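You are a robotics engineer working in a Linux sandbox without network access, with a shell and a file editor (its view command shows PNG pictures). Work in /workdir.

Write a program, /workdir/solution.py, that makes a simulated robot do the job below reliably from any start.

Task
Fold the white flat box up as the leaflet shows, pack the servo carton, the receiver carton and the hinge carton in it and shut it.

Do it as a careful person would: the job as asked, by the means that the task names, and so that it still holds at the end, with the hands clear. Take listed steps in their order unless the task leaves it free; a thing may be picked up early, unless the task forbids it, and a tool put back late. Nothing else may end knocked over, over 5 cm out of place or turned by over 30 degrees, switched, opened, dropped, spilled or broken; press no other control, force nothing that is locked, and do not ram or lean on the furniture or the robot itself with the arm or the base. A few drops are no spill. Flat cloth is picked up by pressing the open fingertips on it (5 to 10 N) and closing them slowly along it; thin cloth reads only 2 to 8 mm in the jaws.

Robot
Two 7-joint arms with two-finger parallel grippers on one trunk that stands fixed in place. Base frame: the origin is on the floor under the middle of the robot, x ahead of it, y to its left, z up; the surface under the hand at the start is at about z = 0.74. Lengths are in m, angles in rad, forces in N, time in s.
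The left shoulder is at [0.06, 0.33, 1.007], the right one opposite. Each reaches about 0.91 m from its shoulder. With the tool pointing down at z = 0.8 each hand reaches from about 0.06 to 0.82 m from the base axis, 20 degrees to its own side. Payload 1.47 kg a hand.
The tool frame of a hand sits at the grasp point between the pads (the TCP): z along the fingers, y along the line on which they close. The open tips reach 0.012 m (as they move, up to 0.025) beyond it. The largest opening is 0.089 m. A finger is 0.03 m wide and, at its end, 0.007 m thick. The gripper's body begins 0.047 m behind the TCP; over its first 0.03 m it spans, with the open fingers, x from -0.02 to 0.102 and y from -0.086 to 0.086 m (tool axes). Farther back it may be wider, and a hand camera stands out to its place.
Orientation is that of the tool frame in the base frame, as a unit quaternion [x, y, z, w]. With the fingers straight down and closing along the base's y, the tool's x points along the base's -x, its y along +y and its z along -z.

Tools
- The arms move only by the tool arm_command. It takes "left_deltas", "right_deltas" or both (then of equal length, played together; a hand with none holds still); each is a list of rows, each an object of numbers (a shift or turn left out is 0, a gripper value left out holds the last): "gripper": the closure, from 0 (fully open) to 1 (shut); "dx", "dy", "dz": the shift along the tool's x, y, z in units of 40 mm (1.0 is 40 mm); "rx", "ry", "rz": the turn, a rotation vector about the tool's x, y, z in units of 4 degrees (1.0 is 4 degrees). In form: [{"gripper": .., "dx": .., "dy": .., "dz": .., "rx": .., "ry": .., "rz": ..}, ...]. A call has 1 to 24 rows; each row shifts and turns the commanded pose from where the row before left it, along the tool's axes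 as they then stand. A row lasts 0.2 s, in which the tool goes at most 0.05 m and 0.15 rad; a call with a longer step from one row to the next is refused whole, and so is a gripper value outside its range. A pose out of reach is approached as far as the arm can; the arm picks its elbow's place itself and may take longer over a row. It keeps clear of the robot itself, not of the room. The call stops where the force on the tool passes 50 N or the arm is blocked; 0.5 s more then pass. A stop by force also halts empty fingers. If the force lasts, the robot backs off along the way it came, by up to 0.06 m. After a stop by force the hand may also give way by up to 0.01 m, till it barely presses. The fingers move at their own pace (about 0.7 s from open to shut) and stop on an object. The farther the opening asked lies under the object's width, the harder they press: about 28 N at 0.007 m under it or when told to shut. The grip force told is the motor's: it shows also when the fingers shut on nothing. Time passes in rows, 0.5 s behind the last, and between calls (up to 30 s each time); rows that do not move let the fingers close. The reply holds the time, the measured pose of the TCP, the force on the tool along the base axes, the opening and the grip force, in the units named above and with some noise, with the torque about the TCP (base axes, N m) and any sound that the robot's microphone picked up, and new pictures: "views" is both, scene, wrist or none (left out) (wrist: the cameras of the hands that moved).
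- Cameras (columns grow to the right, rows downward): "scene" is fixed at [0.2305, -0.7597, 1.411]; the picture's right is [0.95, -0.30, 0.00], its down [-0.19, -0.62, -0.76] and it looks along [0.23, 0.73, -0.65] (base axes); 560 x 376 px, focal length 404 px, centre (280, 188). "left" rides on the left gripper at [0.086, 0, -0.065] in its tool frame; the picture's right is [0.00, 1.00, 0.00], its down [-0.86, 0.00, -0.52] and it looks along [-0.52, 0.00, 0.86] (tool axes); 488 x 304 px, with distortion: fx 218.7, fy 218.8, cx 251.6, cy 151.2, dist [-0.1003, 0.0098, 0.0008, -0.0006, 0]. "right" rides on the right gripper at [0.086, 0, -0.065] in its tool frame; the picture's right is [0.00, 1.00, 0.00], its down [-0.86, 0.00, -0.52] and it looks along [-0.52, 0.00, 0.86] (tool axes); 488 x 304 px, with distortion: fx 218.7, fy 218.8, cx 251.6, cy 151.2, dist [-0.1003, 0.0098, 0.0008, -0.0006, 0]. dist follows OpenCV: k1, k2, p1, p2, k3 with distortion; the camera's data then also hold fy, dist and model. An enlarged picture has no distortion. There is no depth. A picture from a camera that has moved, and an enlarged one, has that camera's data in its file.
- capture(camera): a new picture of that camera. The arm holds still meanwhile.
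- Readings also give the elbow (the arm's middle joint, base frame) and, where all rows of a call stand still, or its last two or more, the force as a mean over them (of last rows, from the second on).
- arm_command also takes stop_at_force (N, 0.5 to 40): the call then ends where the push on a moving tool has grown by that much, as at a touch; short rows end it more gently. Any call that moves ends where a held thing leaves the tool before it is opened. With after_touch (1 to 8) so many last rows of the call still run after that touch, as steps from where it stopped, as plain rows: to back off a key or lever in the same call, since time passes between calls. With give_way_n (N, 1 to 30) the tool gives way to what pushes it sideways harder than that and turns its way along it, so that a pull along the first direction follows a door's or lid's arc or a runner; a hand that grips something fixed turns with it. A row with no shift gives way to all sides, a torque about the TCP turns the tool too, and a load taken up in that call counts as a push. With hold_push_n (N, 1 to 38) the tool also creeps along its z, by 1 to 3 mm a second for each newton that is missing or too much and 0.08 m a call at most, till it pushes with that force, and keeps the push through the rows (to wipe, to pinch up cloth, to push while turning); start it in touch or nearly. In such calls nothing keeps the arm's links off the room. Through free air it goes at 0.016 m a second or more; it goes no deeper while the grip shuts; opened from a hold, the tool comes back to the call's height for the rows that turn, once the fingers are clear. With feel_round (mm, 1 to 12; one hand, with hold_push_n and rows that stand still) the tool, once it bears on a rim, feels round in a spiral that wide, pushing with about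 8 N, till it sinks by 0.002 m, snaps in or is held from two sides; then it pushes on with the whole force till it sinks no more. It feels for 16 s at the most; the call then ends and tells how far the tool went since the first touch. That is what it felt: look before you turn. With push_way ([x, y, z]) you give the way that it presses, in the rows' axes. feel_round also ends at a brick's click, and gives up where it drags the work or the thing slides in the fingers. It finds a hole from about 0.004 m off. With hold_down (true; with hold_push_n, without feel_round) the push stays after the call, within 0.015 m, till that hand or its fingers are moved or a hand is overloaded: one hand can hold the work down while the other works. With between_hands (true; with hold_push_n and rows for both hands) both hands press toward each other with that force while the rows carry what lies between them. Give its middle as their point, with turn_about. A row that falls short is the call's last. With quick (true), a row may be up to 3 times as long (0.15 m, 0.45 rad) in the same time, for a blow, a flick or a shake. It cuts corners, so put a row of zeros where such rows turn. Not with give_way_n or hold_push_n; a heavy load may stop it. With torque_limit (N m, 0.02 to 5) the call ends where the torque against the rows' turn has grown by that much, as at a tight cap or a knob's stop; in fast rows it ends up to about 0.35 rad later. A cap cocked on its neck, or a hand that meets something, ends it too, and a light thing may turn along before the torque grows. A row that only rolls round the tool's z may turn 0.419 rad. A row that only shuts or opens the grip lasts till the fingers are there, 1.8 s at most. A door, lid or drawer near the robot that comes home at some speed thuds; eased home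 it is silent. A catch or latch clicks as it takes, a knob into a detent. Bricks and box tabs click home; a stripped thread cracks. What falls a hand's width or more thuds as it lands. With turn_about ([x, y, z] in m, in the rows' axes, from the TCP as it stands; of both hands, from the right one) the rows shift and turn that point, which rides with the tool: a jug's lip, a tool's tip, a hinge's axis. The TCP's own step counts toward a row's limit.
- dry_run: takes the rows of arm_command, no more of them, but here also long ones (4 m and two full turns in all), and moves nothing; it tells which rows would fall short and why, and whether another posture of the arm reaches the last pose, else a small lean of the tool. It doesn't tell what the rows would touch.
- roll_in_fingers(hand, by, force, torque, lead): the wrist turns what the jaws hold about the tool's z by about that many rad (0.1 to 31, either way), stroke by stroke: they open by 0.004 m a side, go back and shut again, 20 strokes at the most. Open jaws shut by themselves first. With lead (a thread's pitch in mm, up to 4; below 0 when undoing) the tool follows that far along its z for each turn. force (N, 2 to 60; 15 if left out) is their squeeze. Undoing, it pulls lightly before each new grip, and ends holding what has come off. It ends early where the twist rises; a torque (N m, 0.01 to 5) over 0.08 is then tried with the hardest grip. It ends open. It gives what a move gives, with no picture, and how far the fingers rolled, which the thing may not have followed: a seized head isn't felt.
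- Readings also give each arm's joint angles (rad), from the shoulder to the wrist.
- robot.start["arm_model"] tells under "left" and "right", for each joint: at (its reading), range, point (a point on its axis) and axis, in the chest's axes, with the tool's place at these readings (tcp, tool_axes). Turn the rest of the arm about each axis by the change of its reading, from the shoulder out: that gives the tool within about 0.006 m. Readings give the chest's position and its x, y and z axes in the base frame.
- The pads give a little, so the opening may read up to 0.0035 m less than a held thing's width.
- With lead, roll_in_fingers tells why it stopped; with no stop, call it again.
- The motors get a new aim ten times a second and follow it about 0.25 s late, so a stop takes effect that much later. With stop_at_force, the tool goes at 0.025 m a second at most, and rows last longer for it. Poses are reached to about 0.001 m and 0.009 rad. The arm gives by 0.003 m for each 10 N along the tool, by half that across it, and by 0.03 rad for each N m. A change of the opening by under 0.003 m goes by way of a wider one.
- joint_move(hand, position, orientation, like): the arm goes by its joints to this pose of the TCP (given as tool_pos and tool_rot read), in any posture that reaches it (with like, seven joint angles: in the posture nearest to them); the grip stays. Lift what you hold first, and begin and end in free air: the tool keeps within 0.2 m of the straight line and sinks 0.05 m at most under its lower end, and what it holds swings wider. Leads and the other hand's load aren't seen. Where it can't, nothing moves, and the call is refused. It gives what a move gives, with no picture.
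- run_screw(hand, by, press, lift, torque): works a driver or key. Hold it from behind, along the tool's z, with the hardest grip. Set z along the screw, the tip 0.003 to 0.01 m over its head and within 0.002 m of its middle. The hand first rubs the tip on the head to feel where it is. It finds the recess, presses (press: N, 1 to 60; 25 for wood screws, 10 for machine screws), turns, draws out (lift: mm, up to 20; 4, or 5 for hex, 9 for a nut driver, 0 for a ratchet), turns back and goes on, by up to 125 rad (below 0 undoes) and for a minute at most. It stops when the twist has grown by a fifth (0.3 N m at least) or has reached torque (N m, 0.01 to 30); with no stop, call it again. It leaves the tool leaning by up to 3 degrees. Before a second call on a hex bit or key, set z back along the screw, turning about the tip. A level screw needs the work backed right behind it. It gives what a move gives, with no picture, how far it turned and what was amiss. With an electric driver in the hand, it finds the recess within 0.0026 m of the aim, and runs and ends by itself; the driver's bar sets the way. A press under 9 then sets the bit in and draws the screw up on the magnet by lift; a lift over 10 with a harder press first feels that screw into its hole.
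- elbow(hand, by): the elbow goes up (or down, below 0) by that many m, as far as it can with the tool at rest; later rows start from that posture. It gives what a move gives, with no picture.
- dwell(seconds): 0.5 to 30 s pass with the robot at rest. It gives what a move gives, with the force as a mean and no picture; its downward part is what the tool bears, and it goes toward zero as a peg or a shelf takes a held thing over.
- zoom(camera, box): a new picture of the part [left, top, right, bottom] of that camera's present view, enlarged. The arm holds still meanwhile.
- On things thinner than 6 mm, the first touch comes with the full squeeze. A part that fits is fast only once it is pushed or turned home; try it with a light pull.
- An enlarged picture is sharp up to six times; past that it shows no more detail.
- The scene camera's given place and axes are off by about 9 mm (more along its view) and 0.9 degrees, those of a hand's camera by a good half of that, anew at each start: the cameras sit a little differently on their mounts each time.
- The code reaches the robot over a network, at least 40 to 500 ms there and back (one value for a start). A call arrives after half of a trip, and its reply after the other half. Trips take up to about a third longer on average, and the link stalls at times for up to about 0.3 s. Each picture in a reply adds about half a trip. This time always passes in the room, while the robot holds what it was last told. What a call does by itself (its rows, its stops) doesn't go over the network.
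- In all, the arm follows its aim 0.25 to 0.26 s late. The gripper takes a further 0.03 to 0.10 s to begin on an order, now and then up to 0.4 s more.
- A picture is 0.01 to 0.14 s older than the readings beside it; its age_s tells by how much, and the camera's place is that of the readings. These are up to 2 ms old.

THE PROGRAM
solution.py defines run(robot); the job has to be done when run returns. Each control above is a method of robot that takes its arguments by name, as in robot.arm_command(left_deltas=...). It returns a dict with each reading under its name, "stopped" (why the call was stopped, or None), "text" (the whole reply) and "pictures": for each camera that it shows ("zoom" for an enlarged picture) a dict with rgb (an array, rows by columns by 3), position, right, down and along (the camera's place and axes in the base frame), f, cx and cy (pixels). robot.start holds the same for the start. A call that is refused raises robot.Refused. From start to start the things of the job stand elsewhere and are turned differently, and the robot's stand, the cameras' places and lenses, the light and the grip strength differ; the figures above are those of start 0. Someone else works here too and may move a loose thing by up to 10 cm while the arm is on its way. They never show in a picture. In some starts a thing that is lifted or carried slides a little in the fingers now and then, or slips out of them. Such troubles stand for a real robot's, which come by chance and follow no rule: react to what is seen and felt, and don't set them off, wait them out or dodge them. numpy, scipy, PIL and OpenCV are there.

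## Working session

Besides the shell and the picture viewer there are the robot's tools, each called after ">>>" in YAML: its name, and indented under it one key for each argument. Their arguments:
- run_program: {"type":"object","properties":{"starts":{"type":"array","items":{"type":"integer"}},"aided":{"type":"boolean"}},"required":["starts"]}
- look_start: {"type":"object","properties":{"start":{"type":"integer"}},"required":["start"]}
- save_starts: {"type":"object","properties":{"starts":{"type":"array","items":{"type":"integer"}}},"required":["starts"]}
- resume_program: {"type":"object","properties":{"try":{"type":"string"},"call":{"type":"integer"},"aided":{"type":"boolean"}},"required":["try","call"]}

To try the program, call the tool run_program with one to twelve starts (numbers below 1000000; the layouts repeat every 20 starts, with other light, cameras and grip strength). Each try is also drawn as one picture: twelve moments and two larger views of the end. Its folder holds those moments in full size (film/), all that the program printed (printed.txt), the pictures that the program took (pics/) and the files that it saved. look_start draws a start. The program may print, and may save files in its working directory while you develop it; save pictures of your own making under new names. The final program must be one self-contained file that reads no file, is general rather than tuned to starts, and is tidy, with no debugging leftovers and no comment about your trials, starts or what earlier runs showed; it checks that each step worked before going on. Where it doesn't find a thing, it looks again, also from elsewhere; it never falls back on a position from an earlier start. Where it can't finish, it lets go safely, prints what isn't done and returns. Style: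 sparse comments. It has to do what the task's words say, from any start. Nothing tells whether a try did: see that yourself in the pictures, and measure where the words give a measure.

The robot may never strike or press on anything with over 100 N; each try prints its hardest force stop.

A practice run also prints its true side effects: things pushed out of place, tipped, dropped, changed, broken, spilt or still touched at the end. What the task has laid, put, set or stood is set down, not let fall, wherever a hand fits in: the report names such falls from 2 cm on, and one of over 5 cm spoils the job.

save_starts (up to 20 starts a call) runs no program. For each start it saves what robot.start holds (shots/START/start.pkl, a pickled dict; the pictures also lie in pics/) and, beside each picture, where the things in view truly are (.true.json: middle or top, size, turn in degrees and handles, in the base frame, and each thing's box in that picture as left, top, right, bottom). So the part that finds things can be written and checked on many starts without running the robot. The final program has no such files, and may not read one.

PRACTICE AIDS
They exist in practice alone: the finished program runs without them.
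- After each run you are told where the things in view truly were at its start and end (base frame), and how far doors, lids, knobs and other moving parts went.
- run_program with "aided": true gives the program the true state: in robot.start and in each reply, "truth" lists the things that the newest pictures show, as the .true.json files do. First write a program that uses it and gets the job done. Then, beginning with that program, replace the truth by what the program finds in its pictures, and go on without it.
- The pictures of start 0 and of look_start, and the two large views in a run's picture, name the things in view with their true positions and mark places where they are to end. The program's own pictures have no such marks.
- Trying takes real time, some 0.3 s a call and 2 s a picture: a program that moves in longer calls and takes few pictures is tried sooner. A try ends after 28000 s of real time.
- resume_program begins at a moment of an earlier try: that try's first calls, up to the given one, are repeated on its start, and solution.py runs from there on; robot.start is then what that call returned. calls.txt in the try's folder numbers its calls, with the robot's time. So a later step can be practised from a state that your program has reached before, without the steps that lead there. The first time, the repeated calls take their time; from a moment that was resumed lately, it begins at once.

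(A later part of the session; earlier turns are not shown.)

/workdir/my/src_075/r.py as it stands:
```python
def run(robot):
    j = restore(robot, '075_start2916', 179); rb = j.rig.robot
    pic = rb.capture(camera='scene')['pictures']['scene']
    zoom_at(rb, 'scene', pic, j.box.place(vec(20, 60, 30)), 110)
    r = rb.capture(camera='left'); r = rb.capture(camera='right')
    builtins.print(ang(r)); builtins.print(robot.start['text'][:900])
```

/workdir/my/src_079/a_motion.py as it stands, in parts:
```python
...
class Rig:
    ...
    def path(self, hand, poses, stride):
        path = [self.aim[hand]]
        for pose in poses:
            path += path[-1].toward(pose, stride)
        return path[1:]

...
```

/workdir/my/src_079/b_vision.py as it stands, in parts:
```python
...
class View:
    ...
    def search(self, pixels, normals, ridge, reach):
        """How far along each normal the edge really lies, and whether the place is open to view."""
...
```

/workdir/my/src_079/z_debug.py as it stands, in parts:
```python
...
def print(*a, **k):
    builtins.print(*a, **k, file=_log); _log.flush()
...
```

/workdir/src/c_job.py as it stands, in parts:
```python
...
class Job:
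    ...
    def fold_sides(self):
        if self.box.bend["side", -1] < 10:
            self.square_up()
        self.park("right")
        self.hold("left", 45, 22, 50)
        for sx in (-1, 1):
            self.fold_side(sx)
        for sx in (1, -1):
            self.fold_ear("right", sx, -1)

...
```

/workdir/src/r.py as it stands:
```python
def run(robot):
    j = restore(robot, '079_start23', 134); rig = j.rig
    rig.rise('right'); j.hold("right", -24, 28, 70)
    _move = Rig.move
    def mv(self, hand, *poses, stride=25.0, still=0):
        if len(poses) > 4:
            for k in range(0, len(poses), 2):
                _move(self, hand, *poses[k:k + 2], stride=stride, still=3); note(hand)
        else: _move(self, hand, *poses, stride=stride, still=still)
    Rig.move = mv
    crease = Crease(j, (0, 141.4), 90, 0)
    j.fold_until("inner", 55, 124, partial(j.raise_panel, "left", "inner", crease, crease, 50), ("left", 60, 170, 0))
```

```bash
cd /workdir && python3 - <<'EOF'
import re,glob,os
rows=[]
for d in sorted(glob.glob('runs/0[5-7][0-9]_*')):
    if not os.path.exists(d+'/log.txt') or d[5:8] in ('069','070','072','073','074'): continue
    F=None; cur=[]; n=0
    for l in open(d+'/log.txt'):
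        if 'STAGE DONE' in l: n+=1
        if n!=1: continue
        m=re.search(r'hold:\d+  l \(([^)]*)\) g(\d+) F\(([^)]*)\)',l)
        if m and not cur: F=float(m[3].split(',')[2])
        m=re.search(r'catch_edge:\d+  r \(([^)]*)\) g(\d+) F\(([^)]*)\)',l)
        if m: cur.append((float(m[1].split(',')[2]),-float(m[3].split(',')[0])))
        elif cur and ('look' in l or 'Traceback' in l): break
    if cur and F: rows.append((F, 'STOP' if cur[-1][0]<20 else round(cur[-1][1])))
print(sorted(rows,key=lambda r:r[0]))
EOF
```

```text
[(19.2, 0), (19.4, 7), (19.9, 0), (20.4, 13), (20.7, 0), (21.2, 0), (21.4, 9), (21.4, 8), (21.5, 9), (22.4, 9), (23.2, 0), (23.8, 12), (24.6, 12), (24.6, 10), (24.7, 10), (24.9, 10), (25.1, 10), (25.2, 'STOP'), (25.2, 9), (25.3, 14), (25.4, 0), (25.5, 11), (25.5, 12), (25.6, 11), (25.6, 10), (25.6, 14), (25.6, 12), (25.8, 13), (25.8, 10), (25.9, 11), (26.0, 13), (26.0, 12), (26.1, 13), (26.2, 11), (26.2, 0), (26.2, 14), (26.3, 14), (26.3, 12), (26.4, 'STOP'), (26.6, 12), (26.7, 14), (26.8, 12), (26.9, 13), (27.0, 13), (27.1, 0), (27.3, 14), (27.6, 12), (27.6, 10), (27.6, 11), (27.7, 11), (27.7, 11), (27.9, 4), (27.9, 'STOP'), (28.0, 14), (28.3, 13), (28.7, 14), (28.9, 'STOP')]
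```

```bash
cd /workdir && sed -i 's/self.hold("left", 45, 22, 50)/self.hold("left", 45, 22, 50, 25.5)/' src/c_job.py && : > src/r.py && ./build.sh final && awk 'length>120' solution.py; grep -n -i -E "truth|debug|pickle|open\(|start [0-9]|trial" solution.py; python3 -m pyflakes solution.py 2>/dev/null; wc -l solution.py; diff my/solution_064.py solution.py; cp solution.py my/solution_081.py
```

```text
1326 solution.py
399c399
<     def distance(self, points):
---
>     def distances(self, points):
401c401
<         return np.linalg.norm(np.maximum(beyond[:, :2], 0), axis=1).min()
---
>         return np.linalg.norm(np.maximum(beyond[:, :2], 0), axis=1)
461c461
<         """The convex outlines of the patches of one colour."""
---
>         """The convex outlines of the patches of one colour, also of those that a band of glare splits."""
463,464c463,465
<         for mask in (depth > palest + 0.12, depth > palest, (depth > palest) | (self.light > 1.4)):
<             mask = cv2.morphologyEx(cv2.medianBlur(mask.astype("u1"), 3), cv2.MORPH_CLOSE, np.ones((5, 5)))
---
>         deep, pale = depth > palest + 0.12, depth > palest
>         for mask, bridge in (deep, 5), (pale, 5), (pale | (self.light > 1.4), 5), (pale, 25):
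>             mask = cv2.morphologyEx(cv2.medianBlur(mask.astype("u1"), 3), cv2.MORPH_CLOSE, np.ones((bridge, bridge)))
753c754
<             if min(carton.distance(rim + vec(x, y + 5, 0)) for carton in cartons) < room:
---
>             if min(carton.distances(rim + vec(x, y + 5, 0)).min() for carton in cartons) < room:
825c826
<     def catch_edge(self, hand, crease, length, preload):
---
>     def catch_edge(self, hand, panel, crease, length, preload):
832c833
<         if not preload:
---
>         if self.box.bend[panel] >= 14:
851,852c852,855
<         arcs = [crease.arc(a, length - depth + (depth - 13) * max(a - 30, 0) / 30, low, gap=gap)
<                 for a in (2, 5, *steps(5, 60, 5))]
---
>         # Unless the inner wall is pushed hard toward its crease, the one just behind that gives instead.
>         inward, end = (6, 75) if panel == "inner" else (0, 60)
>         arcs = [crease.arc(a, length - np.interp(a, (5, end - 30, end), (depth, depth + inward, 13)), low, gap=gap)
>                 for a in (2, 5, *steps(5, end, 5))]
862c865,868
<             if self.catch_edge(hand, crease, length, preload if self.box.bend[panel] < 14 else 0):
---
>             caught = self.catch_edge(hand, panel, crease, length, preload)
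>             # The push slides the box a little, which also eases the other hand's hold.
>             self.rig.bear("left" if hand == "right" else "right", 27)
>             if caught:
932c938
<         self.hold("left", 45, 22, 50)
---
>         self.hold("left", 45, 22, 50, 25.5)
944,945c950,951
<         def sweep(a, r=49):
<             return wall.arc(a, r, lean=32 + a / 5, gap=OPEN)
---
>         def sweep(a, beyond=0):
>             return wall.arc(a, np.interp(a, (45, 87), (49, 42)) + beyond, lean=32 + a / 5, gap=OPEN)
963c969
<         rig.feel(hand, sweep(start, 76), *map(sweep, steps(start, 87, 8)), stride=10)
---
>         rig.feel(hand, sweep(start, 27), *map(sweep, steps(start, 87, 8)), stride=10)
965,966c971,972
<             rig.feel(hand, wall.arc(87, 49, lean=lean, gap=43))
<         for r, z, gap in (3.5, 40, 43), (3.5, 31, 35), (3.5, 25, 26.5), (2.5, 18, 22), (2, 18, 14):
---
>             rig.feel(hand, wall.arc(87, 42, lean=lean, gap=43))
>         for r, z, gap in (3.5, 38, 43), (3.5, 31, 35), (3.5, 25, 26.5), (2.5, 18, 22), (2, 18, 14):
1021,1022c1027,1028
<             crease = Crease(self, (0, 138), 90, 0)
<             self.fold_until("inner", 55, 121, partial(self.raise_panel, "left", "inner", crease, crease, 53),
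---
>             crease = Crease(self, (0, 141.4), 90, 0)
>             self.fold_until("inner", 55, 124, partial(self.raise_panel, "left", "inner", crease, crease, 50),
1184,1185c1190,1191
<         def clearance(spot):
<             return min([1.0, *[carton.distance(self.box.place(needed + spot)) for carton in self.packed]])
---
>         def overlap(spot):
>             return sum(np.sum(carton.distances(self.box.place(needed + spot)) < 1) for carton in self.packed)
1190,1191c1196,1197
<             return max(lattice((-53, 53, 0), (-2,)), key=clearance)
<         return max((vec(0, 23, 0), *lattice((-48, 48), (-25, 23)), vec(0, -25, 0)), key=clearance)
---
>             return min(lattice((-53, 53, 0), (-2,)), key=overlap)
>         return min((vec(0, 23, 0), *lattice((-48, 48), (-25, 23)), vec(0, -25, 0)), key=overlap)
```

>>> run_program:
  starts: [3116,3208,3303,3404,3500,3609,3714,3815,3918,4007,4119,4206]

```text
start 3116: the program ran to its end; ended at 796 s after 433 calls; force stops 0; side effects: none; picture: runs/081_start3116/film.png
truly, at the start (base frame, m): white flat box middle [0.477, -0.026, 0.741], turned 175.0 degrees; servo carton middle [0.322, 0.179, 0.75], turned 142.0 degrees; white flat box inside top [0.477, -0.028, 0.743], turned 175.0 degrees; receiver carton middle [0.459, 0.244, 0.749], turned 15.0 degrees; hinge carton middle [0.577, 0.226, 0.749], turned 74.0 degrees; wing rib middle [0.538, 0.304, 0.761], turned -90.0 degrees; wing rib middle [0.533, 0.332, 0.761], turned -90.0 degrees; wing rib middle [0.541, 0.36, 0.761], turned -90.0 degrees; wing rib middle [0.535, 0.388, 0.761], turned -90.0 degrees; aileron servo middle [0.377, 0.355, 0.756], turned -82.0 degrees; white flat box inner wall middle [0.492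, 0.141, 0.741], turned to -0.0 degrees (shut 90.0, open 0.0); wing rib middle [0.54, 0.416, 0.761], turned -90.0 degrees; white flat box back wall middle [0.467, -0.134, 0.741], turned to -0.0 degrees (shut 90.0, open 0.0); white flat box wall top middle [0.49, 0.112, 0.741], turned to -0.0 degrees (shut 90.0, open 0.0); wing rib middle [0.532, 0.444, 0.761], turned -90.0 degrees; white flat box right side middle [0.354, -0.015, 0.741], turned to 0.0 degrees (shut 90.0, open 0.0)
truly, at the end (base frame, m): white flat box middle [0.44, 0.008, 0.741], turned -180.0 degrees; servo carton middle [0.443, 0.032, 0.753], turned 180.0 degrees; receiver carton middle [0.392, -0.018, 0.752], turned 0.0 degrees; hinge carton middle [0.489, -0.018, 0.752], turned 0.0 degrees; wing rib middle [0.538, 0.304, 0.761], turned -90.0 degrees; wing rib middle [0.533, 0.332, 0.761], turned -90.0 degrees; aileron servo middle [0.377, 0.355, 0.756], turned -82.0 degrees; white flat box wall top middle [0.439, 0.086, 0.795], turned to 88.0 degrees (shut 90.0, open 0.0); wing rib middle [0.541, 0.36, 0.761], turned -90.0 degrees; white flat box back wall middle [0.44, -0.075, 0.768], turned to 87.6 degrees (shut 90.0, open 0.0); white flat box front wall middle [0.439, 0.09, 0.768], turned to 89.5 degrees (shut 90.0, open 0.0); wing rib middle [0.535, 0.388, 0.761], turned -90.0 degrees; white flat box inner wall middle [0.439, 0.082, 0.769], turned to 91.3 degrees (shut 90.0, open 0.0); white flat box lid flap middle [0.439, 0.078, 0.772], turned to 87.4 degrees (shut 90.0, open 0.0); white flat box right back ear middle [0.373, -0.071, 0.768], turned to 89.5 degrees (shut 90.0, open 0.0); white flat box left back ear middle [0.508, -0.07, 0.768], turned to 89.5 degrees (shut 90.0, open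 0.0)
truly, parts that move: white flat box inner wall turns from 90 (shut) to 0 (open) degrees: -0 at the start, -0 to 128.9 on the way, 91.3 at the end; white flat box back wall turns from 90 (shut) to 0 (open) degrees: -0 at the start, -1.5 to 90.5 on the way, 87.6 at the end; white flat box wall top turns from 90 (shut) to 0 (open) degrees: -0 at the start, -0.2 to 93.3 on the way, 88 at the end; white flat box right side turns from 90 (shut) to 0 (open) degrees: 0 at the start, 0 to 154.4 on the way, 89.5 at the end; white flat box front wall turns from 90 (shut) to 0 (open) degrees: -0 at the start, -0.2 to 90.5 on the way, 89.5 at the end; white flat box right back ear turns from 90 (shut) to 0 (open) degrees: 0 at the start, -57 to 150.8 on the way, 89.5 at the end; white flat box left side turns from 90 (shut) to 0 (open) degrees: 0 at the start, 0 to 158.2 on the way, 89.5 at the end; white flat box left back ear turns from 90 (shut) to 0 (open) degrees: 0 at the start, -69.3 to 151.6 on the way, 89.5 at the end
The box is folded, packed and shut.

start 3208: the program ran to its end; ended at 799 s after 419 calls; force stops 0; side effects: none; picture: runs/081_start3208/film.png
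truly, at the start (base frame, m): white flat box middle [0.4, -0.097, 0.741], turned 169.0 degrees; servo carton middle [0.497, 0.142, 0.75], turned 27.0 degrees; white flat box inside top [0.4, -0.099, 0.743], turned 169.0 degrees; receiver carton middle [0.613, 0.105, 0.749], turned 91.0 degrees; hinge carton middle [0.256, 0.183, 0.749], turned -137.0 degrees; wing rib middle [0.488, 0.204, 0.761], turned -90.0 degrees; wing rib middle [0.483, 0.232, 0.761], turned -90.0 degrees; wing rib middle [0.491, 0.26, 0.761], turned -90.0 degrees; wing rib middle [0.485, 0.288, 0.761], turned -90.0 degrees; aileron servo middle [0.327, 0.255, 0.756], turned -82.0 degrees; wing rib middle [0.49, 0.316, 0.761], turned -90.0 degrees; wing rib middle [0.482, 0.344, 0.761], turned -90.0 degrees; white flat box inner wall middle [0.433, 0.067, 0.741], turned to -0.0 degrees (shut 90.0, open 0.0); rib holder middle [0.482, 0.33, 0.747], turned -90.0 degrees; white flat box wall top middle [0.427, 0.038, 0.741], turned to -0.0 degrees (shut 90.0, open 0.0); wing rib middle [0.486, 0.372, 0.761], turned -90.0 degrees
truly, at the end (base frame, m): white flat box middle [0.401, -0.028, 0.741], turned -178.0 degrees; servo carton middle [0.403, -0.004, 0.753], turned 2.0 degrees; white flat box inside top [0.401, -0.03, 0.743], turned -178.0 degrees; receiver carton middle [0.353, -0.056, 0.752], turned 2.0 degrees; hinge carton middle [0.45, -0.053, 0.752], turned -178.0 degrees; wing rib middle [0.483, 0.232, 0.761], turned -90.0 degrees; aileron servo middle [0.327, 0.255, 0.756], turned -82.0 degrees; wing rib middle [0.488, 0.204, 0.761], turned -90.0 degrees; wing rib middle [0.491, 0.26, 0.761], turned -90.0 degrees; wing rib middle [0.485, 0.288, 0.761], turned -90.0 degrees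; white flat box wall top middle [0.398, 0.05, 0.795], turned to 87.1 degrees (shut 90.0, open 0.0); wing rib middle [0.49, 0.316, 0.761], turned -90.0 degrees; wing rib middle [0.482, 0.344, 0.761], turned -90.0 degrees; white flat box back wall middle [0.403, -0.111, 0.768], turned to 87.6 degrees (shut 90.0, open 0.0); white flat box front wall middle [0.398, 0.054, 0.768], turned to 89.5 degrees (shut 90.0, open 0.0); root brace middle [0.347, 0.365, 0.752], turned -90.0 degrees
truly, parts that move: white flat box inner wall turns from 90 (shut) to 0 (open) degrees: -0 at the start, -0 to 129.1 on the way, 92.1 at the end; white flat box wall top turns from 90 (shut) to 0 (open) degrees: -0 at the start, -0 to 90.9 on the way, 87.1 at the end; white flat box back wall turns from 90 (shut) to 0 (open) degrees: -0 at the start, -1 to 90.5 on the way, 87.6 at the end; white flat box left back ear turns from 90 (shut) to 0 (open) degrees: 0 at the start, -71.1 to 151.8 on the way, 89.5 at the end; white flat box right front ear turns from 90 (shut) to 0 (open) degrees: -0 at the start, -64.3 to 150.8 on the way, 89.6 at the end; white flat box left side turns from 90 (shut) to 0 (open) degrees: 0 at the start, 0 to 158.8 on the way, 89.3 at the end; white flat box right back ear turns from 90 (shut) to 0 (open) degrees: 0 at the start, -64.3 to 152.8 on the way, 89.5 at the end; white flat box lid turns from 90 (shut) to 0 (open) degrees: 0 at the start, -0.4 to 92.4 on the way, 92.4 at the end
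The box is folded, packed and shut.

start 3303: the program ran to its end; ended at 840 s after 412 calls; force stops 0; side effects: none; picture: runs/081_start3303/film.png
truly, at the start (base frame, m): white flat box middle [0.496, -0.05, 0.741], turned 178.0 degrees; servo carton middle [0.454, 0.197, 0.75], turned -156.0 degrees; white flat box inside top [0.496, -0.051, 0.743], turned 178.0 degrees; receiver carton middle [0.362, 0.263, 0.749], turned -24.0 degrees; hinge carton middle [0.672, 0.241, 0.749], turned -6.0 degrees; aileron servo middle [0.427, 0.355, 0.756], turned -82.0 degrees; root brace middle [0.447, 0.465, 0.752], turned -90.0 degrees; servo mount middle [0.391, 0.465, 0.755], turned -90.0 degrees; small rest middle [0.417, 0.465, 0.747], turned -90.0 degrees; wing rib middle [0.585, 0.388, 0.761], turned -90.0 degrees; wing rib middle [0.59, 0.416, 0.761], turned -90.0 degrees; wing rib middle [0.582, 0.444, 0.761], turned -90.0 degrees; wing rib middle [0.591, 0.36, 0.761], turned -90.0 degrees; wing rib middle [0.583, 0.332, 0.761], turned -90.0 degrees; wing rib middle [0.587, 0.472, 0.761], turned -90.0 degrees; wing rib middle [0.588, 0.304, 0.761], turned -90.0 degrees
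truly, at the end (base frame, m): white flat box middle [0.492, 0.026, 0.741], turned -179.0 degrees; servo carton middle [0.491, 0.05, 0.753], turned -180.0 degrees; white flat box inside top [0.492, 0.024, 0.743], turned -179.0 degrees; receiver carton middle [0.444, 0.002, 0.752], turned 1.0 degrees; hinge carton middle [0.54, 0.002, 0.752], turned 1.0 degrees; wing rib middle [0.588, 0.304, 0.761], turned -90.0 degrees; wing rib middle [0.583, 0.332, 0.761], turned -90.0 degrees; aileron servo middle [0.427, 0.355, 0.756], turned -82.0 degrees; white flat box wall top middle [0.491, 0.104, 0.795], turned to 87.0 degrees (shut 90.0, open 0.0); wing rib middle [0.591, 0.36, 0.761], turned -90.0 degrees; wing rib middle [0.585, 0.388, 0.761], turned -90.0 degrees; white flat box back wall middle [0.493, -0.057, 0.768], turned to 87.7 degrees (shut 90.0, open 0.0); white flat box front wall middle [0.491, 0.108, 0.768], turned to 89.5 degrees (shut 90.0, open 0.0); white flat box inner wall middle [0.491, 0.101, 0.769], turned to 92.2 degrees (shut 90.0, open 0.0); white flat box lid flap middle [0.491, 0.096, 0.772], turned to 87.2 degrees (shut 90.0, open 0.0); wing rib middle [0.59, 0.416, 0.761], turned -90.0 degrees
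truly, parts that move: white flat box right side turns from 90 (shut) to 0 (open) degrees: 0 at the start, 0 to 155.8 on the way, 89.3 at the end; white flat box right back ear turns from 90 (shut) to 0 (open) degrees: 0 at the start, -61.7 to 153.6 on the way, 89.5 at the end; white flat box right front ear turns from 90 (shut) to 0 (open) degrees: -0 at the start, -61.7 to 151.7 on the way, 89.6 at the end; white flat box back wall turns from 90 (shut) to 0 (open) degrees: -0 at the start, -0.7 to 90.5 on the way, 87.7 at the end; white flat box inner wall turns from 90 (shut) to 0 (open) degrees: -0 at the start, -0 to 128.9 on the way, 92.2 at the end; white flat box right lid wing turns from 90 (shut) to 0 (open) degrees: 0 at the start, 0 to 163.3 on the way, 95.1 at the end; white flat box wall top turns from 90 (shut) to 0 (open) degrees: -0 at the start, -0.2 to 90.5 on the way, 87 at the end; white flat box front wall turns from 90 (shut) to 0 (open) degrees: -0 at the start, -0.2 to 90.5 on the way, 89.5 at the end
The box is folded, packed and shut.

start 3404: the program ran to its end; ended at 844 s after 418 calls; force stops 0; side effects: none; picture: runs/081_start3404/film.png
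truly, at the start (base frame, m): white flat box middle [0.414, -0.258, 0.741], turned -174.0 degrees; servo carton middle [0.335, 0.062, 0.75], turned 119.0 degrees; white flat box inside top [0.414, -0.26, 0.743], turned -174.0 degrees; receiver carton middle [0.434, 0.014, 0.749], turned 90.0 degrees; hinge carton middle [0.27, -0.056, 0.749], turned 179.0 degrees; white flat box lid middle [0.437, -0.468, 0.741], turned to 0.0 degrees (shut 90.0, open 0.0); wing rib middle [0.488, 0.104, 0.761], turned -90.0 degrees; white flat box back wall middle [0.425, -0.366, 0.741], turned to -0.0 degrees (shut 90.0, open 0.0); wing rib middle [0.483, 0.132, 0.761], turned -90.0 degrees; white flat box right lid wing middle [0.325, -0.484, 0.741], turned to 0.0 degrees (shut 90.0, open 0.0); white flat box lid flap middle [0.447, -0.566, 0.741], turned to 0.0 degrees (shut 90.0, open 0.0); wing rib middle [0.491, 0.16, 0.761], turned -90.0 degrees; white flat box left lid wing middle [0.549, -0.459, 0.741], turned to 0.0 degrees (shut 90.0, open 0.0); white flat box left front ear middle [0.524, -0.138, 0.741], turned to -0.0 degrees (shut 90.0, open 0.0); white flat box right back ear middle [0.303, -0.378, 0.741], turned to 0.0 degrees (shut 90.0, open 0.0); white flat box left back ear middle [0.548, -0.352, 0.741], turned to 0.0 degrees (shut 90.0, open 0.0)
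truly, at the end (base frame, m): white flat box middle [0.403, -0.207, 0.741], turned 179.0 degrees; servo carton middle [0.403, -0.182, 0.753], turned 179.0 degrees; white flat box inside top [0.403, -0.209, 0.743], turned 179.0 degrees; receiver carton middle [0.357, -0.232, 0.752], turned 179.0 degrees; hinge carton middle [0.452, -0.234, 0.752], turned 179.0 degrees; wing rib middle [0.488, 0.104, 0.761], turned -90.0 degrees; wing rib middle [0.483, 0.132, 0.761], turned -90.0 degrees; white flat box wall top middle [0.404, -0.129, 0.795], turned to 88.2 degrees (shut 90.0, open 0.0); wing rib middle [0.491, 0.16, 0.761], turned -90.0 degrees; aileron servo middle [0.327, 0.155, 0.756], turned -82.0 degrees; white flat box back wall middle [0.402, -0.29, 0.768], turned to 87.7 degrees (shut 90.0, open 0.0); white flat box front wall middle [0.404, -0.126, 0.768], turned to 89.5 degrees (shut 90.0, open 0.0); white flat box inner wall middle [0.404, -0.133, 0.769], turned to 91.0 degrees (shut 90.0, open 0.0); wing rib middle [0.485, 0.188, 0.761], turned -90.0 degrees; white flat box lid flap middle [0.404, -0.137, 0.772], turned to 87.2 degrees (shut 90.0, open 0.0); white flat box right back ear middle [0.334, -0.285, 0.768], turned to 89.5 degrees (shut 90.0, open 0.0)
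truly, parts that move: white flat box lid turns from 90 (shut) to 0 (open) degrees: 0 at the start, -0.3 to 92.5 on the way, 92.5 at the end; white flat box back wall turns from 90 (shut) to 0 (open) degrees: -0 at the start, -1.4 to 90.5 on the way, 87.7 at the end; white flat box right lid wing turns from 90 (shut) to 0 (open) degrees: 0 at the start, 0 to 164.2 on the way, 95.5 at the end; white flat box lid flap turns from 90 (shut) to 0 (open) degrees: 0 at the start, 0 to 116.1 on the way, 87.2 at the end; white flat box left lid wing turns from 90 (shut) to 0 (open) degrees: 0 at the start, 0 to 165.7 on the way, 96 at the end; white flat box left front ear turns from 90 (shut) to 0 (open) degrees: -0 at the start, -72.4 to 152.6 on the way, 89.6 at the end; white flat box right back ear turns from 90 (shut) to 0 (open) degrees: 0 at the start, -61.3 to 152.5 on the way, 89.5 at the end; white flat box left back ear turns from 90 (shut) to 0 (open) degrees: 0 at the start, -72.3 to 152 on the way, 89.5 at the end
The box is folded, packed and shut.

start 3500: the program ran to its end; ended at 810 s after 412 calls; force stops 0; side effects: none; picture: runs/081_start3500/film.png
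truly, at the start (base frame, m): white flat box middle [0.497, -0.105, 0.741], turned 152.0 degrees; servo carton middle [0.453, 0.152, 0.75], turned 19.0 degrees; white flat box inside top [0.497, -0.106, 0.743], turned 152.0 degrees; receiver carton middle [0.371, 0.115, 0.749], turned 157.0 degrees; hinge carton middle [0.682, 0.139, 0.749], turned -145.0 degrees; aileron servo middle [0.427, 0.255, 0.756], turned -82.0 degrees; wing rib middle [0.583, 0.232, 0.761], turned -90.0 degrees; root brace middle [0.447, 0.365, 0.752], turned -90.0 degrees; wing rib middle [0.585, 0.288, 0.761], turned -90.0 degrees; wing rib middle [0.591, 0.26, 0.761], turned -90.0 degrees; wing rib middle [0.588, 0.204, 0.761], turned -90.0 degrees; wing rib middle [0.59, 0.316, 0.761], turned -90.0 degrees; servo mount middle [0.391, 0.365, 0.755], turned -90.0 degrees; wing rib middle [0.582, 0.344, 0.761], turned -90.0 degrees; small rest middle [0.417, 0.365, 0.747], turned -90.0 degrees; rib holder middle [0.582, 0.33, 0.747], turned -90.0 degrees
truly, at the end (base frame, m): white flat box middle [0.491, -0.06, 0.741], turned -180.0 degrees; servo carton middle [0.493, -0.037, 0.753], turned 1.0 degrees; white flat box inside top [0.491, -0.062, 0.743], turned -180.0 degrees; receiver carton middle [0.444, -0.085, 0.752], turned -179.0 degrees; hinge carton middle [0.54, -0.085, 0.752], turned -180.0 degrees; wing rib middle [0.588, 0.204, 0.761], turned -90.0 degrees; wing rib middle [0.583, 0.232, 0.761], turned -90.0 degrees; aileron servo middle [0.427, 0.255, 0.756], turned -82.0 degrees; wing rib middle [0.591, 0.26, 0.761], turned -90.0 degrees; white flat box wall top middle [0.49, 0.019, 0.795], turned to 88.8 degrees (shut 90.0, open 0.0); wing rib middle [0.585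, 0.288, 0.761], turned -90.0 degrees; white flat box front wall middle [0.49, 0.022, 0.768], turned to 89.5 degrees (shut 90.0, open 0.0); white flat box back wall middle [0.491, -0.143, 0.768], turned to 87.7 degrees (shut 90.0, open 0.0); wing rib middle [0.59, 0.316, 0.761], turned -90.0 degrees; white flat box inner wall middle [0.49, 0.015, 0.769], turned to 90.5 degrees (shut 90.0, open 0.0); white flat box lid flap middle [0.49, 0.01, 0.772], turned to 87.2 degrees (shut 90.0, open 0.0)
truly, parts that move: white flat box back wall turns from 90 (shut) to 0 (open) degrees: -0 at the start, -1.1 to 90.5 on the way, 87.7 at the end; white flat box right side turns from 90 (shut) to 0 (open) degrees: 0 at the start, 0 to 158 on the way, 89.3 at the end; white flat box right back ear turns from 90 (shut) to 0 (open) degrees: 0 at the start, -68.7 to 151.2 on the way, 89.5 at the end; white flat box front wall turns from 90 (shut) to 0 (open) degrees: -0 at the start, -0.2 to 90.6 on the way, 89.5 at the end; white flat box left side turns from 90 (shut) to 0 (open) degrees: 0 at the start, 0 to 158.7 on the way, 89.4 at the end; white flat box right front ear turns from 90 (shut) to 0 (open) degrees: -0 at the start, -68.7 to 153.6 on the way, 89.6 at the end; white flat box left back ear turns from 90 (shut) to 0 (open) degrees: 0 at the start, -70.9 to 153.6 on the way, 89.5 at the end; white flat box lid turns from 90 (shut) to 0 (open) degrees: 0 at the start, -0.5 to 92.5 on the way, 92.5 at the end
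The box is folded, packed and shut.

start 3609: the program ran to its end; ended at 789 s after 421 calls; force stops 0; side effects: none; picture: runs/081_start3609/film.png
truly, at the start (base frame, m): white flat box middle [0.432, -0.158, 0.741], turned -150.0 degrees; servo carton middle [0.335, 0.08, 0.75], turned -158.0 degrees; white flat box inside top [0.433, -0.159, 0.743], turned -150.0 degrees; receiver carton middle [0.399, 0.168, 0.749], turned -7.0 degrees; hinge carton middle [0.51, 0.077, 0.749], turned -159.0 degrees; wing rib middle [0.538, 0.204, 0.761], turned -90.0 degrees; wing rib middle [0.533, 0.232, 0.761], turned -90.0 degrees; wing rib middle [0.541, 0.26, 0.761], turned -90.0 degrees; wing rib middle [0.535, 0.288, 0.761], turned -90.0 degrees; aileron servo middle [0.377, 0.255, 0.756], turned -82.0 degrees; white flat box left front ear middle [0.485, -0.003, 0.741], turned to -0.0 degrees (shut 90.0, open 0.0); wing rib middle [0.54, 0.316, 0.761], turned -90.0 degrees; wing rib middle [0.532, 0.344, 0.761], turned -90.0 degrees; rib holder middle [0.532, 0.33, 0.747], turned -90.0 degrees; white flat box inner wall middle [0.348, -0.013, 0.741], turned to -0.0 degrees (shut 90.0, open 0.0); white flat box wall top middle [0.363, -0.038, 0.741], turned to -0.0 degrees (shut 90.0, open 0.0)
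truly, at the end (base frame, m): white flat box middle [0.438, -0.091, 0.741], turned -179.0 degrees; servo carton middle [0.44, -0.067, 0.753], turned -180.0 degrees; receiver carton middle [0.391, -0.116, 0.752], turned 1.0 degrees; hinge carton middle [0.487, -0.115, 0.752], turned -179.0 degrees; wing rib middle [0.538, 0.204, 0.761], turned -90.0 degrees; wing rib middle [0.533, 0.232, 0.761], turned -90.0 degrees; aileron servo middle [0.377, 0.255, 0.756], turned -82.0 degrees; white flat box wall top middle [0.438, -0.012, 0.795], turned to 85.8 degrees (shut 90.0, open 0.0); wing rib middle [0.541, 0.26, 0.761], turned -90.0 degrees; white flat box back wall middle [0.439, -0.173, 0.768], turned to 87.6 degrees (shut 90.0, open 0.0); white flat box front wall middle [0.438, -0.009, 0.768], turned to 89.5 degrees (shut 90.0, open 0.0); wing rib middle [0.535, 0.288, 0.761], turned -90.0 degrees; white flat box inner wall middle [0.438, -0.016, 0.769], turned to 93.4 degrees (shut 90.0, open 0.0); white flat box lid flap middle [0.438, -0.02, 0.773], turned to 87.4 degrees (shut 90.0, open 0.0); white flat box left back ear middle [0.507, -0.168, 0.768], turned to 89.5 degrees (shut 90.0, open 0.0); white flat box right back ear middle [0.372, -0.17, 0.768], turned to 89.5 degrees (shut 90.0, open 0.0)
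truly, parts that move: white flat box left front ear turns from 90 (shut) to 0 (open) degrees: -0 at the start, -70.4 to 153.3 on the way, 89.6 at the end; white flat box inner wall turns from 90 (shut) to 0 (open) degrees: -0 at the start, -0 to 130.2 on the way, 93.4 at the end; white flat box wall top turns from 90 (shut) to 0 (open) degrees: -0 at the start, -0.1 to 89.6 on the way, 85.8 at the end; white flat box back wall turns from 90 (shut) to 0 (open) degrees: -0 at the start, -1.2 to 90.5 on the way, 87.6 at the end; white flat box right side turns from 90 (shut) to 0 (open) degrees: 0 at the start, 0 to 156.5 on the way, 89.3 at the end; white flat box front wall turns from 90 (shut) to 0 (open) degrees: -0 at the start, -0.2 to 90.6 on the way, 89.5 at the end; white flat box left side turns from 90 (shut) to 0 (open) degrees: 0 at the start, 0 to 158.6 on the way, 89.3 at the end; white flat box right back ear turns from 90 (shut) to 0 (open) degrees: 0 at the start, -63.8 to 151.9 on the way, 89.5 at the end
The box is folded, packed and shut.

start 3714: the program ran to its end; ended at 801 s after 407 calls; force stops 0; side effects: none; picture: runs/081_start3714/film.png
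truly, at the start (base frame, m): white flat box middle [0.436, -0.135, 0.741], turned 172.0 degrees; servo carton middle [0.559, 0.153, 0.75], turned 172.0 degrees; white flat box inside top [0.436, -0.137, 0.743], turned 172.0 degrees; receiver carton middle [0.444, 0.138, 0.749], turned 8.0 degrees; hinge carton middle [0.341, 0.134, 0.749], turned 139.0 degrees; wing rib middle [0.488, 0.204, 0.761], turned -90.0 degrees; wing rib middle [0.483, 0.232, 0.761], turned -90.0 degrees; wing rib middle [0.491, 0.26, 0.761], turned -90.0 degrees; wing rib middle [0.485, 0.288, 0.761], turned -90.0 degrees; aileron servo middle [0.327, 0.255, 0.756], turned -82.0 degrees; wing rib middle [0.49, 0.316, 0.761], turned -90.0 degrees; wing rib middle [0.482, 0.344, 0.761], turned -90.0 degrees; white flat box inner wall middle [0.458, 0.031, 0.741], turned to -0.0 degrees (shut 90.0, open 0.0); rib holder middle [0.482, 0.33, 0.747], turned -90.0 degrees; wing rib middle [0.487, 0.372, 0.761], turned -90.0 degrees; white flat box wall top middle [0.454, 0.002, 0.741], turned to -0.0 degrees (shut 90.0, open 0.0)
truly, at the end (base frame, m): white flat box middle [0.404, -0.035, 0.741], turned -179.0 degrees; servo carton middle [0.353, -0.038, 0.753], turned 91.0 degrees; white flat box inside top [0.404, -0.036, 0.743], turned -179.0 degrees; receiver carton middle [0.405, -0.011, 0.752], turned 1.0 degrees; hinge carton middle [0.453, -0.06, 0.752], turned -180.0 degrees; wing rib middle [0.483, 0.232, 0.761], turned -90.0 degrees; wing rib middle [0.488, 0.204, 0.761], turned -90.0 degrees; aileron servo middle [0.327, 0.255, 0.756], turned -82.0 degrees; wing rib middle [0.491, 0.26, 0.761], turned -90.0 degrees; wing rib middle [0.485, 0.288, 0.761], turned -90.0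 degrees; wing rib middle [0.49, 0.316, 0.761], turned -90.0 degrees; white flat box wall top middle [0.403, 0.044, 0.795], turned to 86.1 degrees (shut 90.0, open 0.0); wing rib middle [0.482, 0.344, 0.761], turned -90.0 degrees; white flat box back wall middle [0.405, -0.117, 0.768], turned to 87.7 degrees (shut 90.0, open 0.0); white flat box front wall middle [0.403, 0.047, 0.768], turned to 89.5 degrees (shut 90.0, open 0.0); rib holder middle [0.482, 0.33, 0.747], turned -90.0 degrees
truly, parts that move: white flat box inner wall turns from 90 (shut) to 0 (open) degrees: -0 at the start, -0 to 128.4 on the way, 93.1 at the end; white flat box wall top turns from 90 (shut) to 0 (open) degrees: -0 at the start, -0.3 to 89.7 on the way, 86.1 at the end; white flat box back wall turns from 90 (shut) to 0 (open) degrees: -0 at the start, -1.2 to 90.5 on the way, 87.7 at the end; white flat box front wall turns from 90 (shut) to 0 (open) degrees: -0 at the start, -0.2 to 90.5 on the way, 89.5 at the end; white flat box left side turns from 90 (shut) to 0 (open) degrees: 0 at the start, 0 to 158.8 on the way, 89.3 at the end; white flat box right side turns from 90 (shut) to 0 (open) degrees: 0 at the start, 0 to 155.2 on the way, 89.3 at the end; white flat box right back ear turns from 90 (shut) to 0 (open) degrees: 0 at the start, -59.5 to 153.6 on the way, 89.5 at the end; white flat box right lid wing turns from 90 (shut) to 0 (open) degrees: 0 at the start, 0 to 162.7 on the way, 94.6 at the end
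The box is folded, packed and shut.

start 3815: the program ran to its end; ended at 804 s after 434 calls; force stops 0; side effects: none; picture: runs/081_start3815/film.png
truly, at the start (base frame, m): white flat box middle [0.386, -0.151, 0.741], turned 170.0 degrees; servo carton middle [0.265, 0.177, 0.75], turned 37.0 degrees; white flat box inside top [0.386, -0.152, 0.743], turned 170.0 degrees; receiver carton middle [0.438, 0.109, 0.749], turned 123.0 degrees; hinge carton middle [0.567, 0.026, 0.749], turned 57.0 degrees; wing rib middle [0.488, 0.204, 0.761], turned -90.0 degrees; wing rib middle [0.483, 0.232, 0.761], turned -90.0 degrees; wing rib middle [0.491, 0.26, 0.761], turned -90.0 degrees; wing rib middle [0.485, 0.288, 0.761], turned -90.0 degrees; aileron servo middle [0.327, 0.255, 0.756], turned -82.0 degrees; wing rib middle [0.49, 0.316, 0.761], turned -90.0 degrees; wing rib middle [0.482, 0.344, 0.761], turned -90.0 degrees; white flat box inner wall middle [0.415, 0.014, 0.741], turned to -0.0 degrees (shut 90.0, open 0.0); white flat box back wall middle [0.367, -0.257, 0.741], turned to -0.0 degrees (shut 90.0, open 0.0); rib holder middle [0.482, 0.33, 0.747], turned -90.0 degrees; white flat box left side middle [0.507, -0.172, 0.741], turned to 0.0 degrees (shut 90.0, open 0.0)
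truly, at the end (base frame, m): white flat box middle [0.403, -0.111, 0.741], turned 180.0 degrees; servo carton middle [0.404, -0.087, 0.753], turned 0.0 degrees; white flat box inside top [0.403, -0.112, 0.743], turned 180.0 degrees; receiver carton middle [0.351, -0.113, 0.752], turned 90.0 degrees; hinge carton middle [0.452, -0.135, 0.752], turned 0.0 degrees; wing rib middle [0.488, 0.204, 0.761], turned -90.0 degrees; wing rib middle [0.483, 0.232, 0.761], turned -90.0 degrees; white flat box wall top middle [0.403, -0.032, 0.795], turned to 88.4 degrees (shut 90.0, open 0.0); aileron servo middle [0.327, 0.255, 0.756], turned -82.0 degrees; wing rib middle [0.491, 0.26, 0.761], turned -90.0 degrees; white flat box back wall middle [0.403, -0.193, 0.768], turned to 87.6 degrees (shut 90.0, open 0.0); white flat box front wall middle [0.403, -0.029, 0.768], turned to 89.5 degrees (shut 90.0, open 0.0); white flat box inner wall middle [0.403, -0.036, 0.769], turned to 90.8 degrees (shut 90.0, open 0.0); white flat box lid flap middle [0.403, -0.04, 0.772], turned to 87.3 degrees (shut 90.0, open 0.0); wing rib middle [0.485, 0.288, 0.761], turned -90.0 degrees; white flat box left back ear middle [0.47, -0.189, 0.768], turned to 89.4 degrees (shut 90.0, open 0.0)
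truly, parts that move: white flat box inner wall turns from 90 (shut) to 0 (open) degrees: -0 at the start, -0 to 130.1 on the way, 90.8 at the end; white flat box back wall turns from 90 (shut) to 0 (open) degrees: -0 at the start, -1.5 to 90.5 on the way, 87.6 at the end; white flat box left side turns from 90 (shut) to 0 (open) degrees: 0 at the start, 0 to 158.4 on the way, 89.3 at the end; white flat box left back ear turns from 90 (shut) to 0 (open) degrees: 0 at the start, -69.8 to 152.3 on the way, 89.4 at the end; white flat box front wall turns from 90 (shut) to 0 (open) degrees: -0 at the start, -0.2 to 90.6 on the way, 89.5 at the end; white flat box right side turns from 90 (shut) to 0 (open) degrees: 0 at the start, 0 to 156.7 on the way, 89.3 at the end; white flat box left front ear turns from 90 (shut) to 0 (open) degrees: -0 at the start, -69.9 to 153.3 on the way, 89.6 at the end; white flat box lid turns from 90 (shut) to 0 (open) degrees: 0 at the start, -0.4 to 92.5 on the way, 92.5 at the end
Trying again: an arm was stopped: stopped in row 3 (left hand): the held thing left the tool; the commanded pose is now the measured one.
The box is folded, packed and shut.

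start 3918: the program ran to its end; ended at 849 s after 441 calls; force stops 0; side effects: none; picture: runs/081_start3918/film.png
truly, at the start (base frame, m): white flat box middle [0.412, -0.152, 0.741], turned 159.0 degrees; servo carton middle [0.433, 0.131, 0.75], turned -162.0 degrees; white flat box inside top [0.411, -0.154, 0.743], turned 159.0 degrees; receiver carton middle [0.523, 0.142, 0.749], turned 95.0 degrees; hinge carton middle [0.608, 0.035, 0.749], turned -119.0 degrees; white flat box left side middle [0.527, -0.197, 0.741], turned to 0.0 degrees (shut 90.0, open 0.0); leaflet middle [0.794, -0.137, 0.873], turned -93.0 degrees; white flat box left back ear middle [0.488, -0.297, 0.741], turned to 0.0 degrees (shut 90.0, open 0.0); white flat box left front ear middle [0.565, -0.096, 0.741], turned to -0.0 degrees (shut 90.0, open 0.0); white flat box left lid wing middle [0.439, -0.393, 0.741], turned to 0.0 degrees (shut 90.0, open 0.0); white flat box back wall middle [0.373, -0.253, 0.741], turned to -0.0 degrees (shut 90.0, open 0.0); aileron servo middle [0.377, 0.255, 0.756], turned -82.0 degrees; wing rib middle [0.538, 0.204, 0.761], turned -90.0 degrees; wing rib middle [0.533, 0.232, 0.761], turned -90.0 degrees; wing rib middle [0.541, 0.26, 0.761], turned -90.0 degrees; white flat box front wall middle [0.451, -0.051, 0.741], turned to -0.0 degrees (shut 90.0, open 0.0)
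truly, at the end (base frame, m): white flat box middle [0.438, -0.097, 0.741], turned -180.0 degrees; servo carton middle [0.438, -0.074, 0.753], turned -179.0 degrees; white flat box inside top [0.438, -0.099, 0.743], turned -180.0 degrees; receiver carton middle [0.391, -0.123, 0.752], turned -180.0 degrees; hinge carton middle [0.486, -0.122, 0.752], turned -180.0 degrees; wing rib middle [0.538, 0.204, 0.761], turned -90.0 degrees; wing rib middle [0.533, 0.232, 0.761], turned -90.0 degrees; aileron servo middle [0.377, 0.255, 0.756], turned -82.0 degrees; white flat box wall top middle [0.438, -0.019, 0.795], turned to 85.8 degrees (shut 90.0, open 0.0); wing rib middle [0.541, 0.26, 0.761], turned -90.0 degrees; white flat box back wall middle [0.438, -0.18, 0.768], turned to 87.7 degrees (shut 90.0, open 0.0); white flat box front wall middle [0.438, -0.015, 0.768], turned to 89.5 degrees (shut 90.0, open 0.0); white flat box inner wall middle [0.438, -0.022, 0.769], turned to 93.4 degrees (shut 90.0, open 0.0); white flat box lid flap middle [0.438, -0.027, 0.772], turned to 87.1 degrees (shut 90.0, open 0.0); wing rib middle [0.535, 0.288, 0.761], turned -90.0 degrees; white flat box left back ear middle [0.506, -0.175, 0.768], turned to 89.5 degrees (shut 90.0, open 0.0)
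truly, parts that move: white flat box left side turns from 90 (shut) to 0 (open) degrees: 0 at the start, 0 to 158.5 on the way, 89.3 at the end; white flat box left back ear turns from 90 (shut) to 0 (open) degrees: 0 at the start, -70 to 152.4 on the way, 89.5 at the end; white flat box left front ear turns from 90 (shut) to 0 (open) degrees: -0 at the start, -70.1 to 152.2 on the way, 89.6 at the end; white flat box left lid wing turns from 90 (shut) to 0 (open) degrees: 0 at the start, 0 to 166.2 on the way, 95.9 at the end; white flat box back wall turns from 90 (shut) to 0 (open) degrees: -0 at the start, -1.2 to 90.5 on the way, 87.7 at the end; white flat box front wall turns from 90 (shut) to 0 (open) degrees: -0 at the start, -0.2 to 90.5 on the way, 89.5 at the end; white flat box right front ear turns from 90 (shut) to 0 (open) degrees: -0 at the start, -60.4 to 152.9 on the way, 89.6 at the end; white flat box right back ear turns from 90 (shut) to 0 (open) degrees: 0 at the start, -60.4 to 151.6 on the way, 89.5 at the end
Trying again: an arm was stopped: stopped in row 2 (left hand): the held thing left the tool; the commanded pose is now the measured one.
The box is folded, packed and shut.

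start 4007: the program ran to its end; ended at 761 s after 410 calls; force stops 0; side effects: none; picture: runs/081_start4007/film.png
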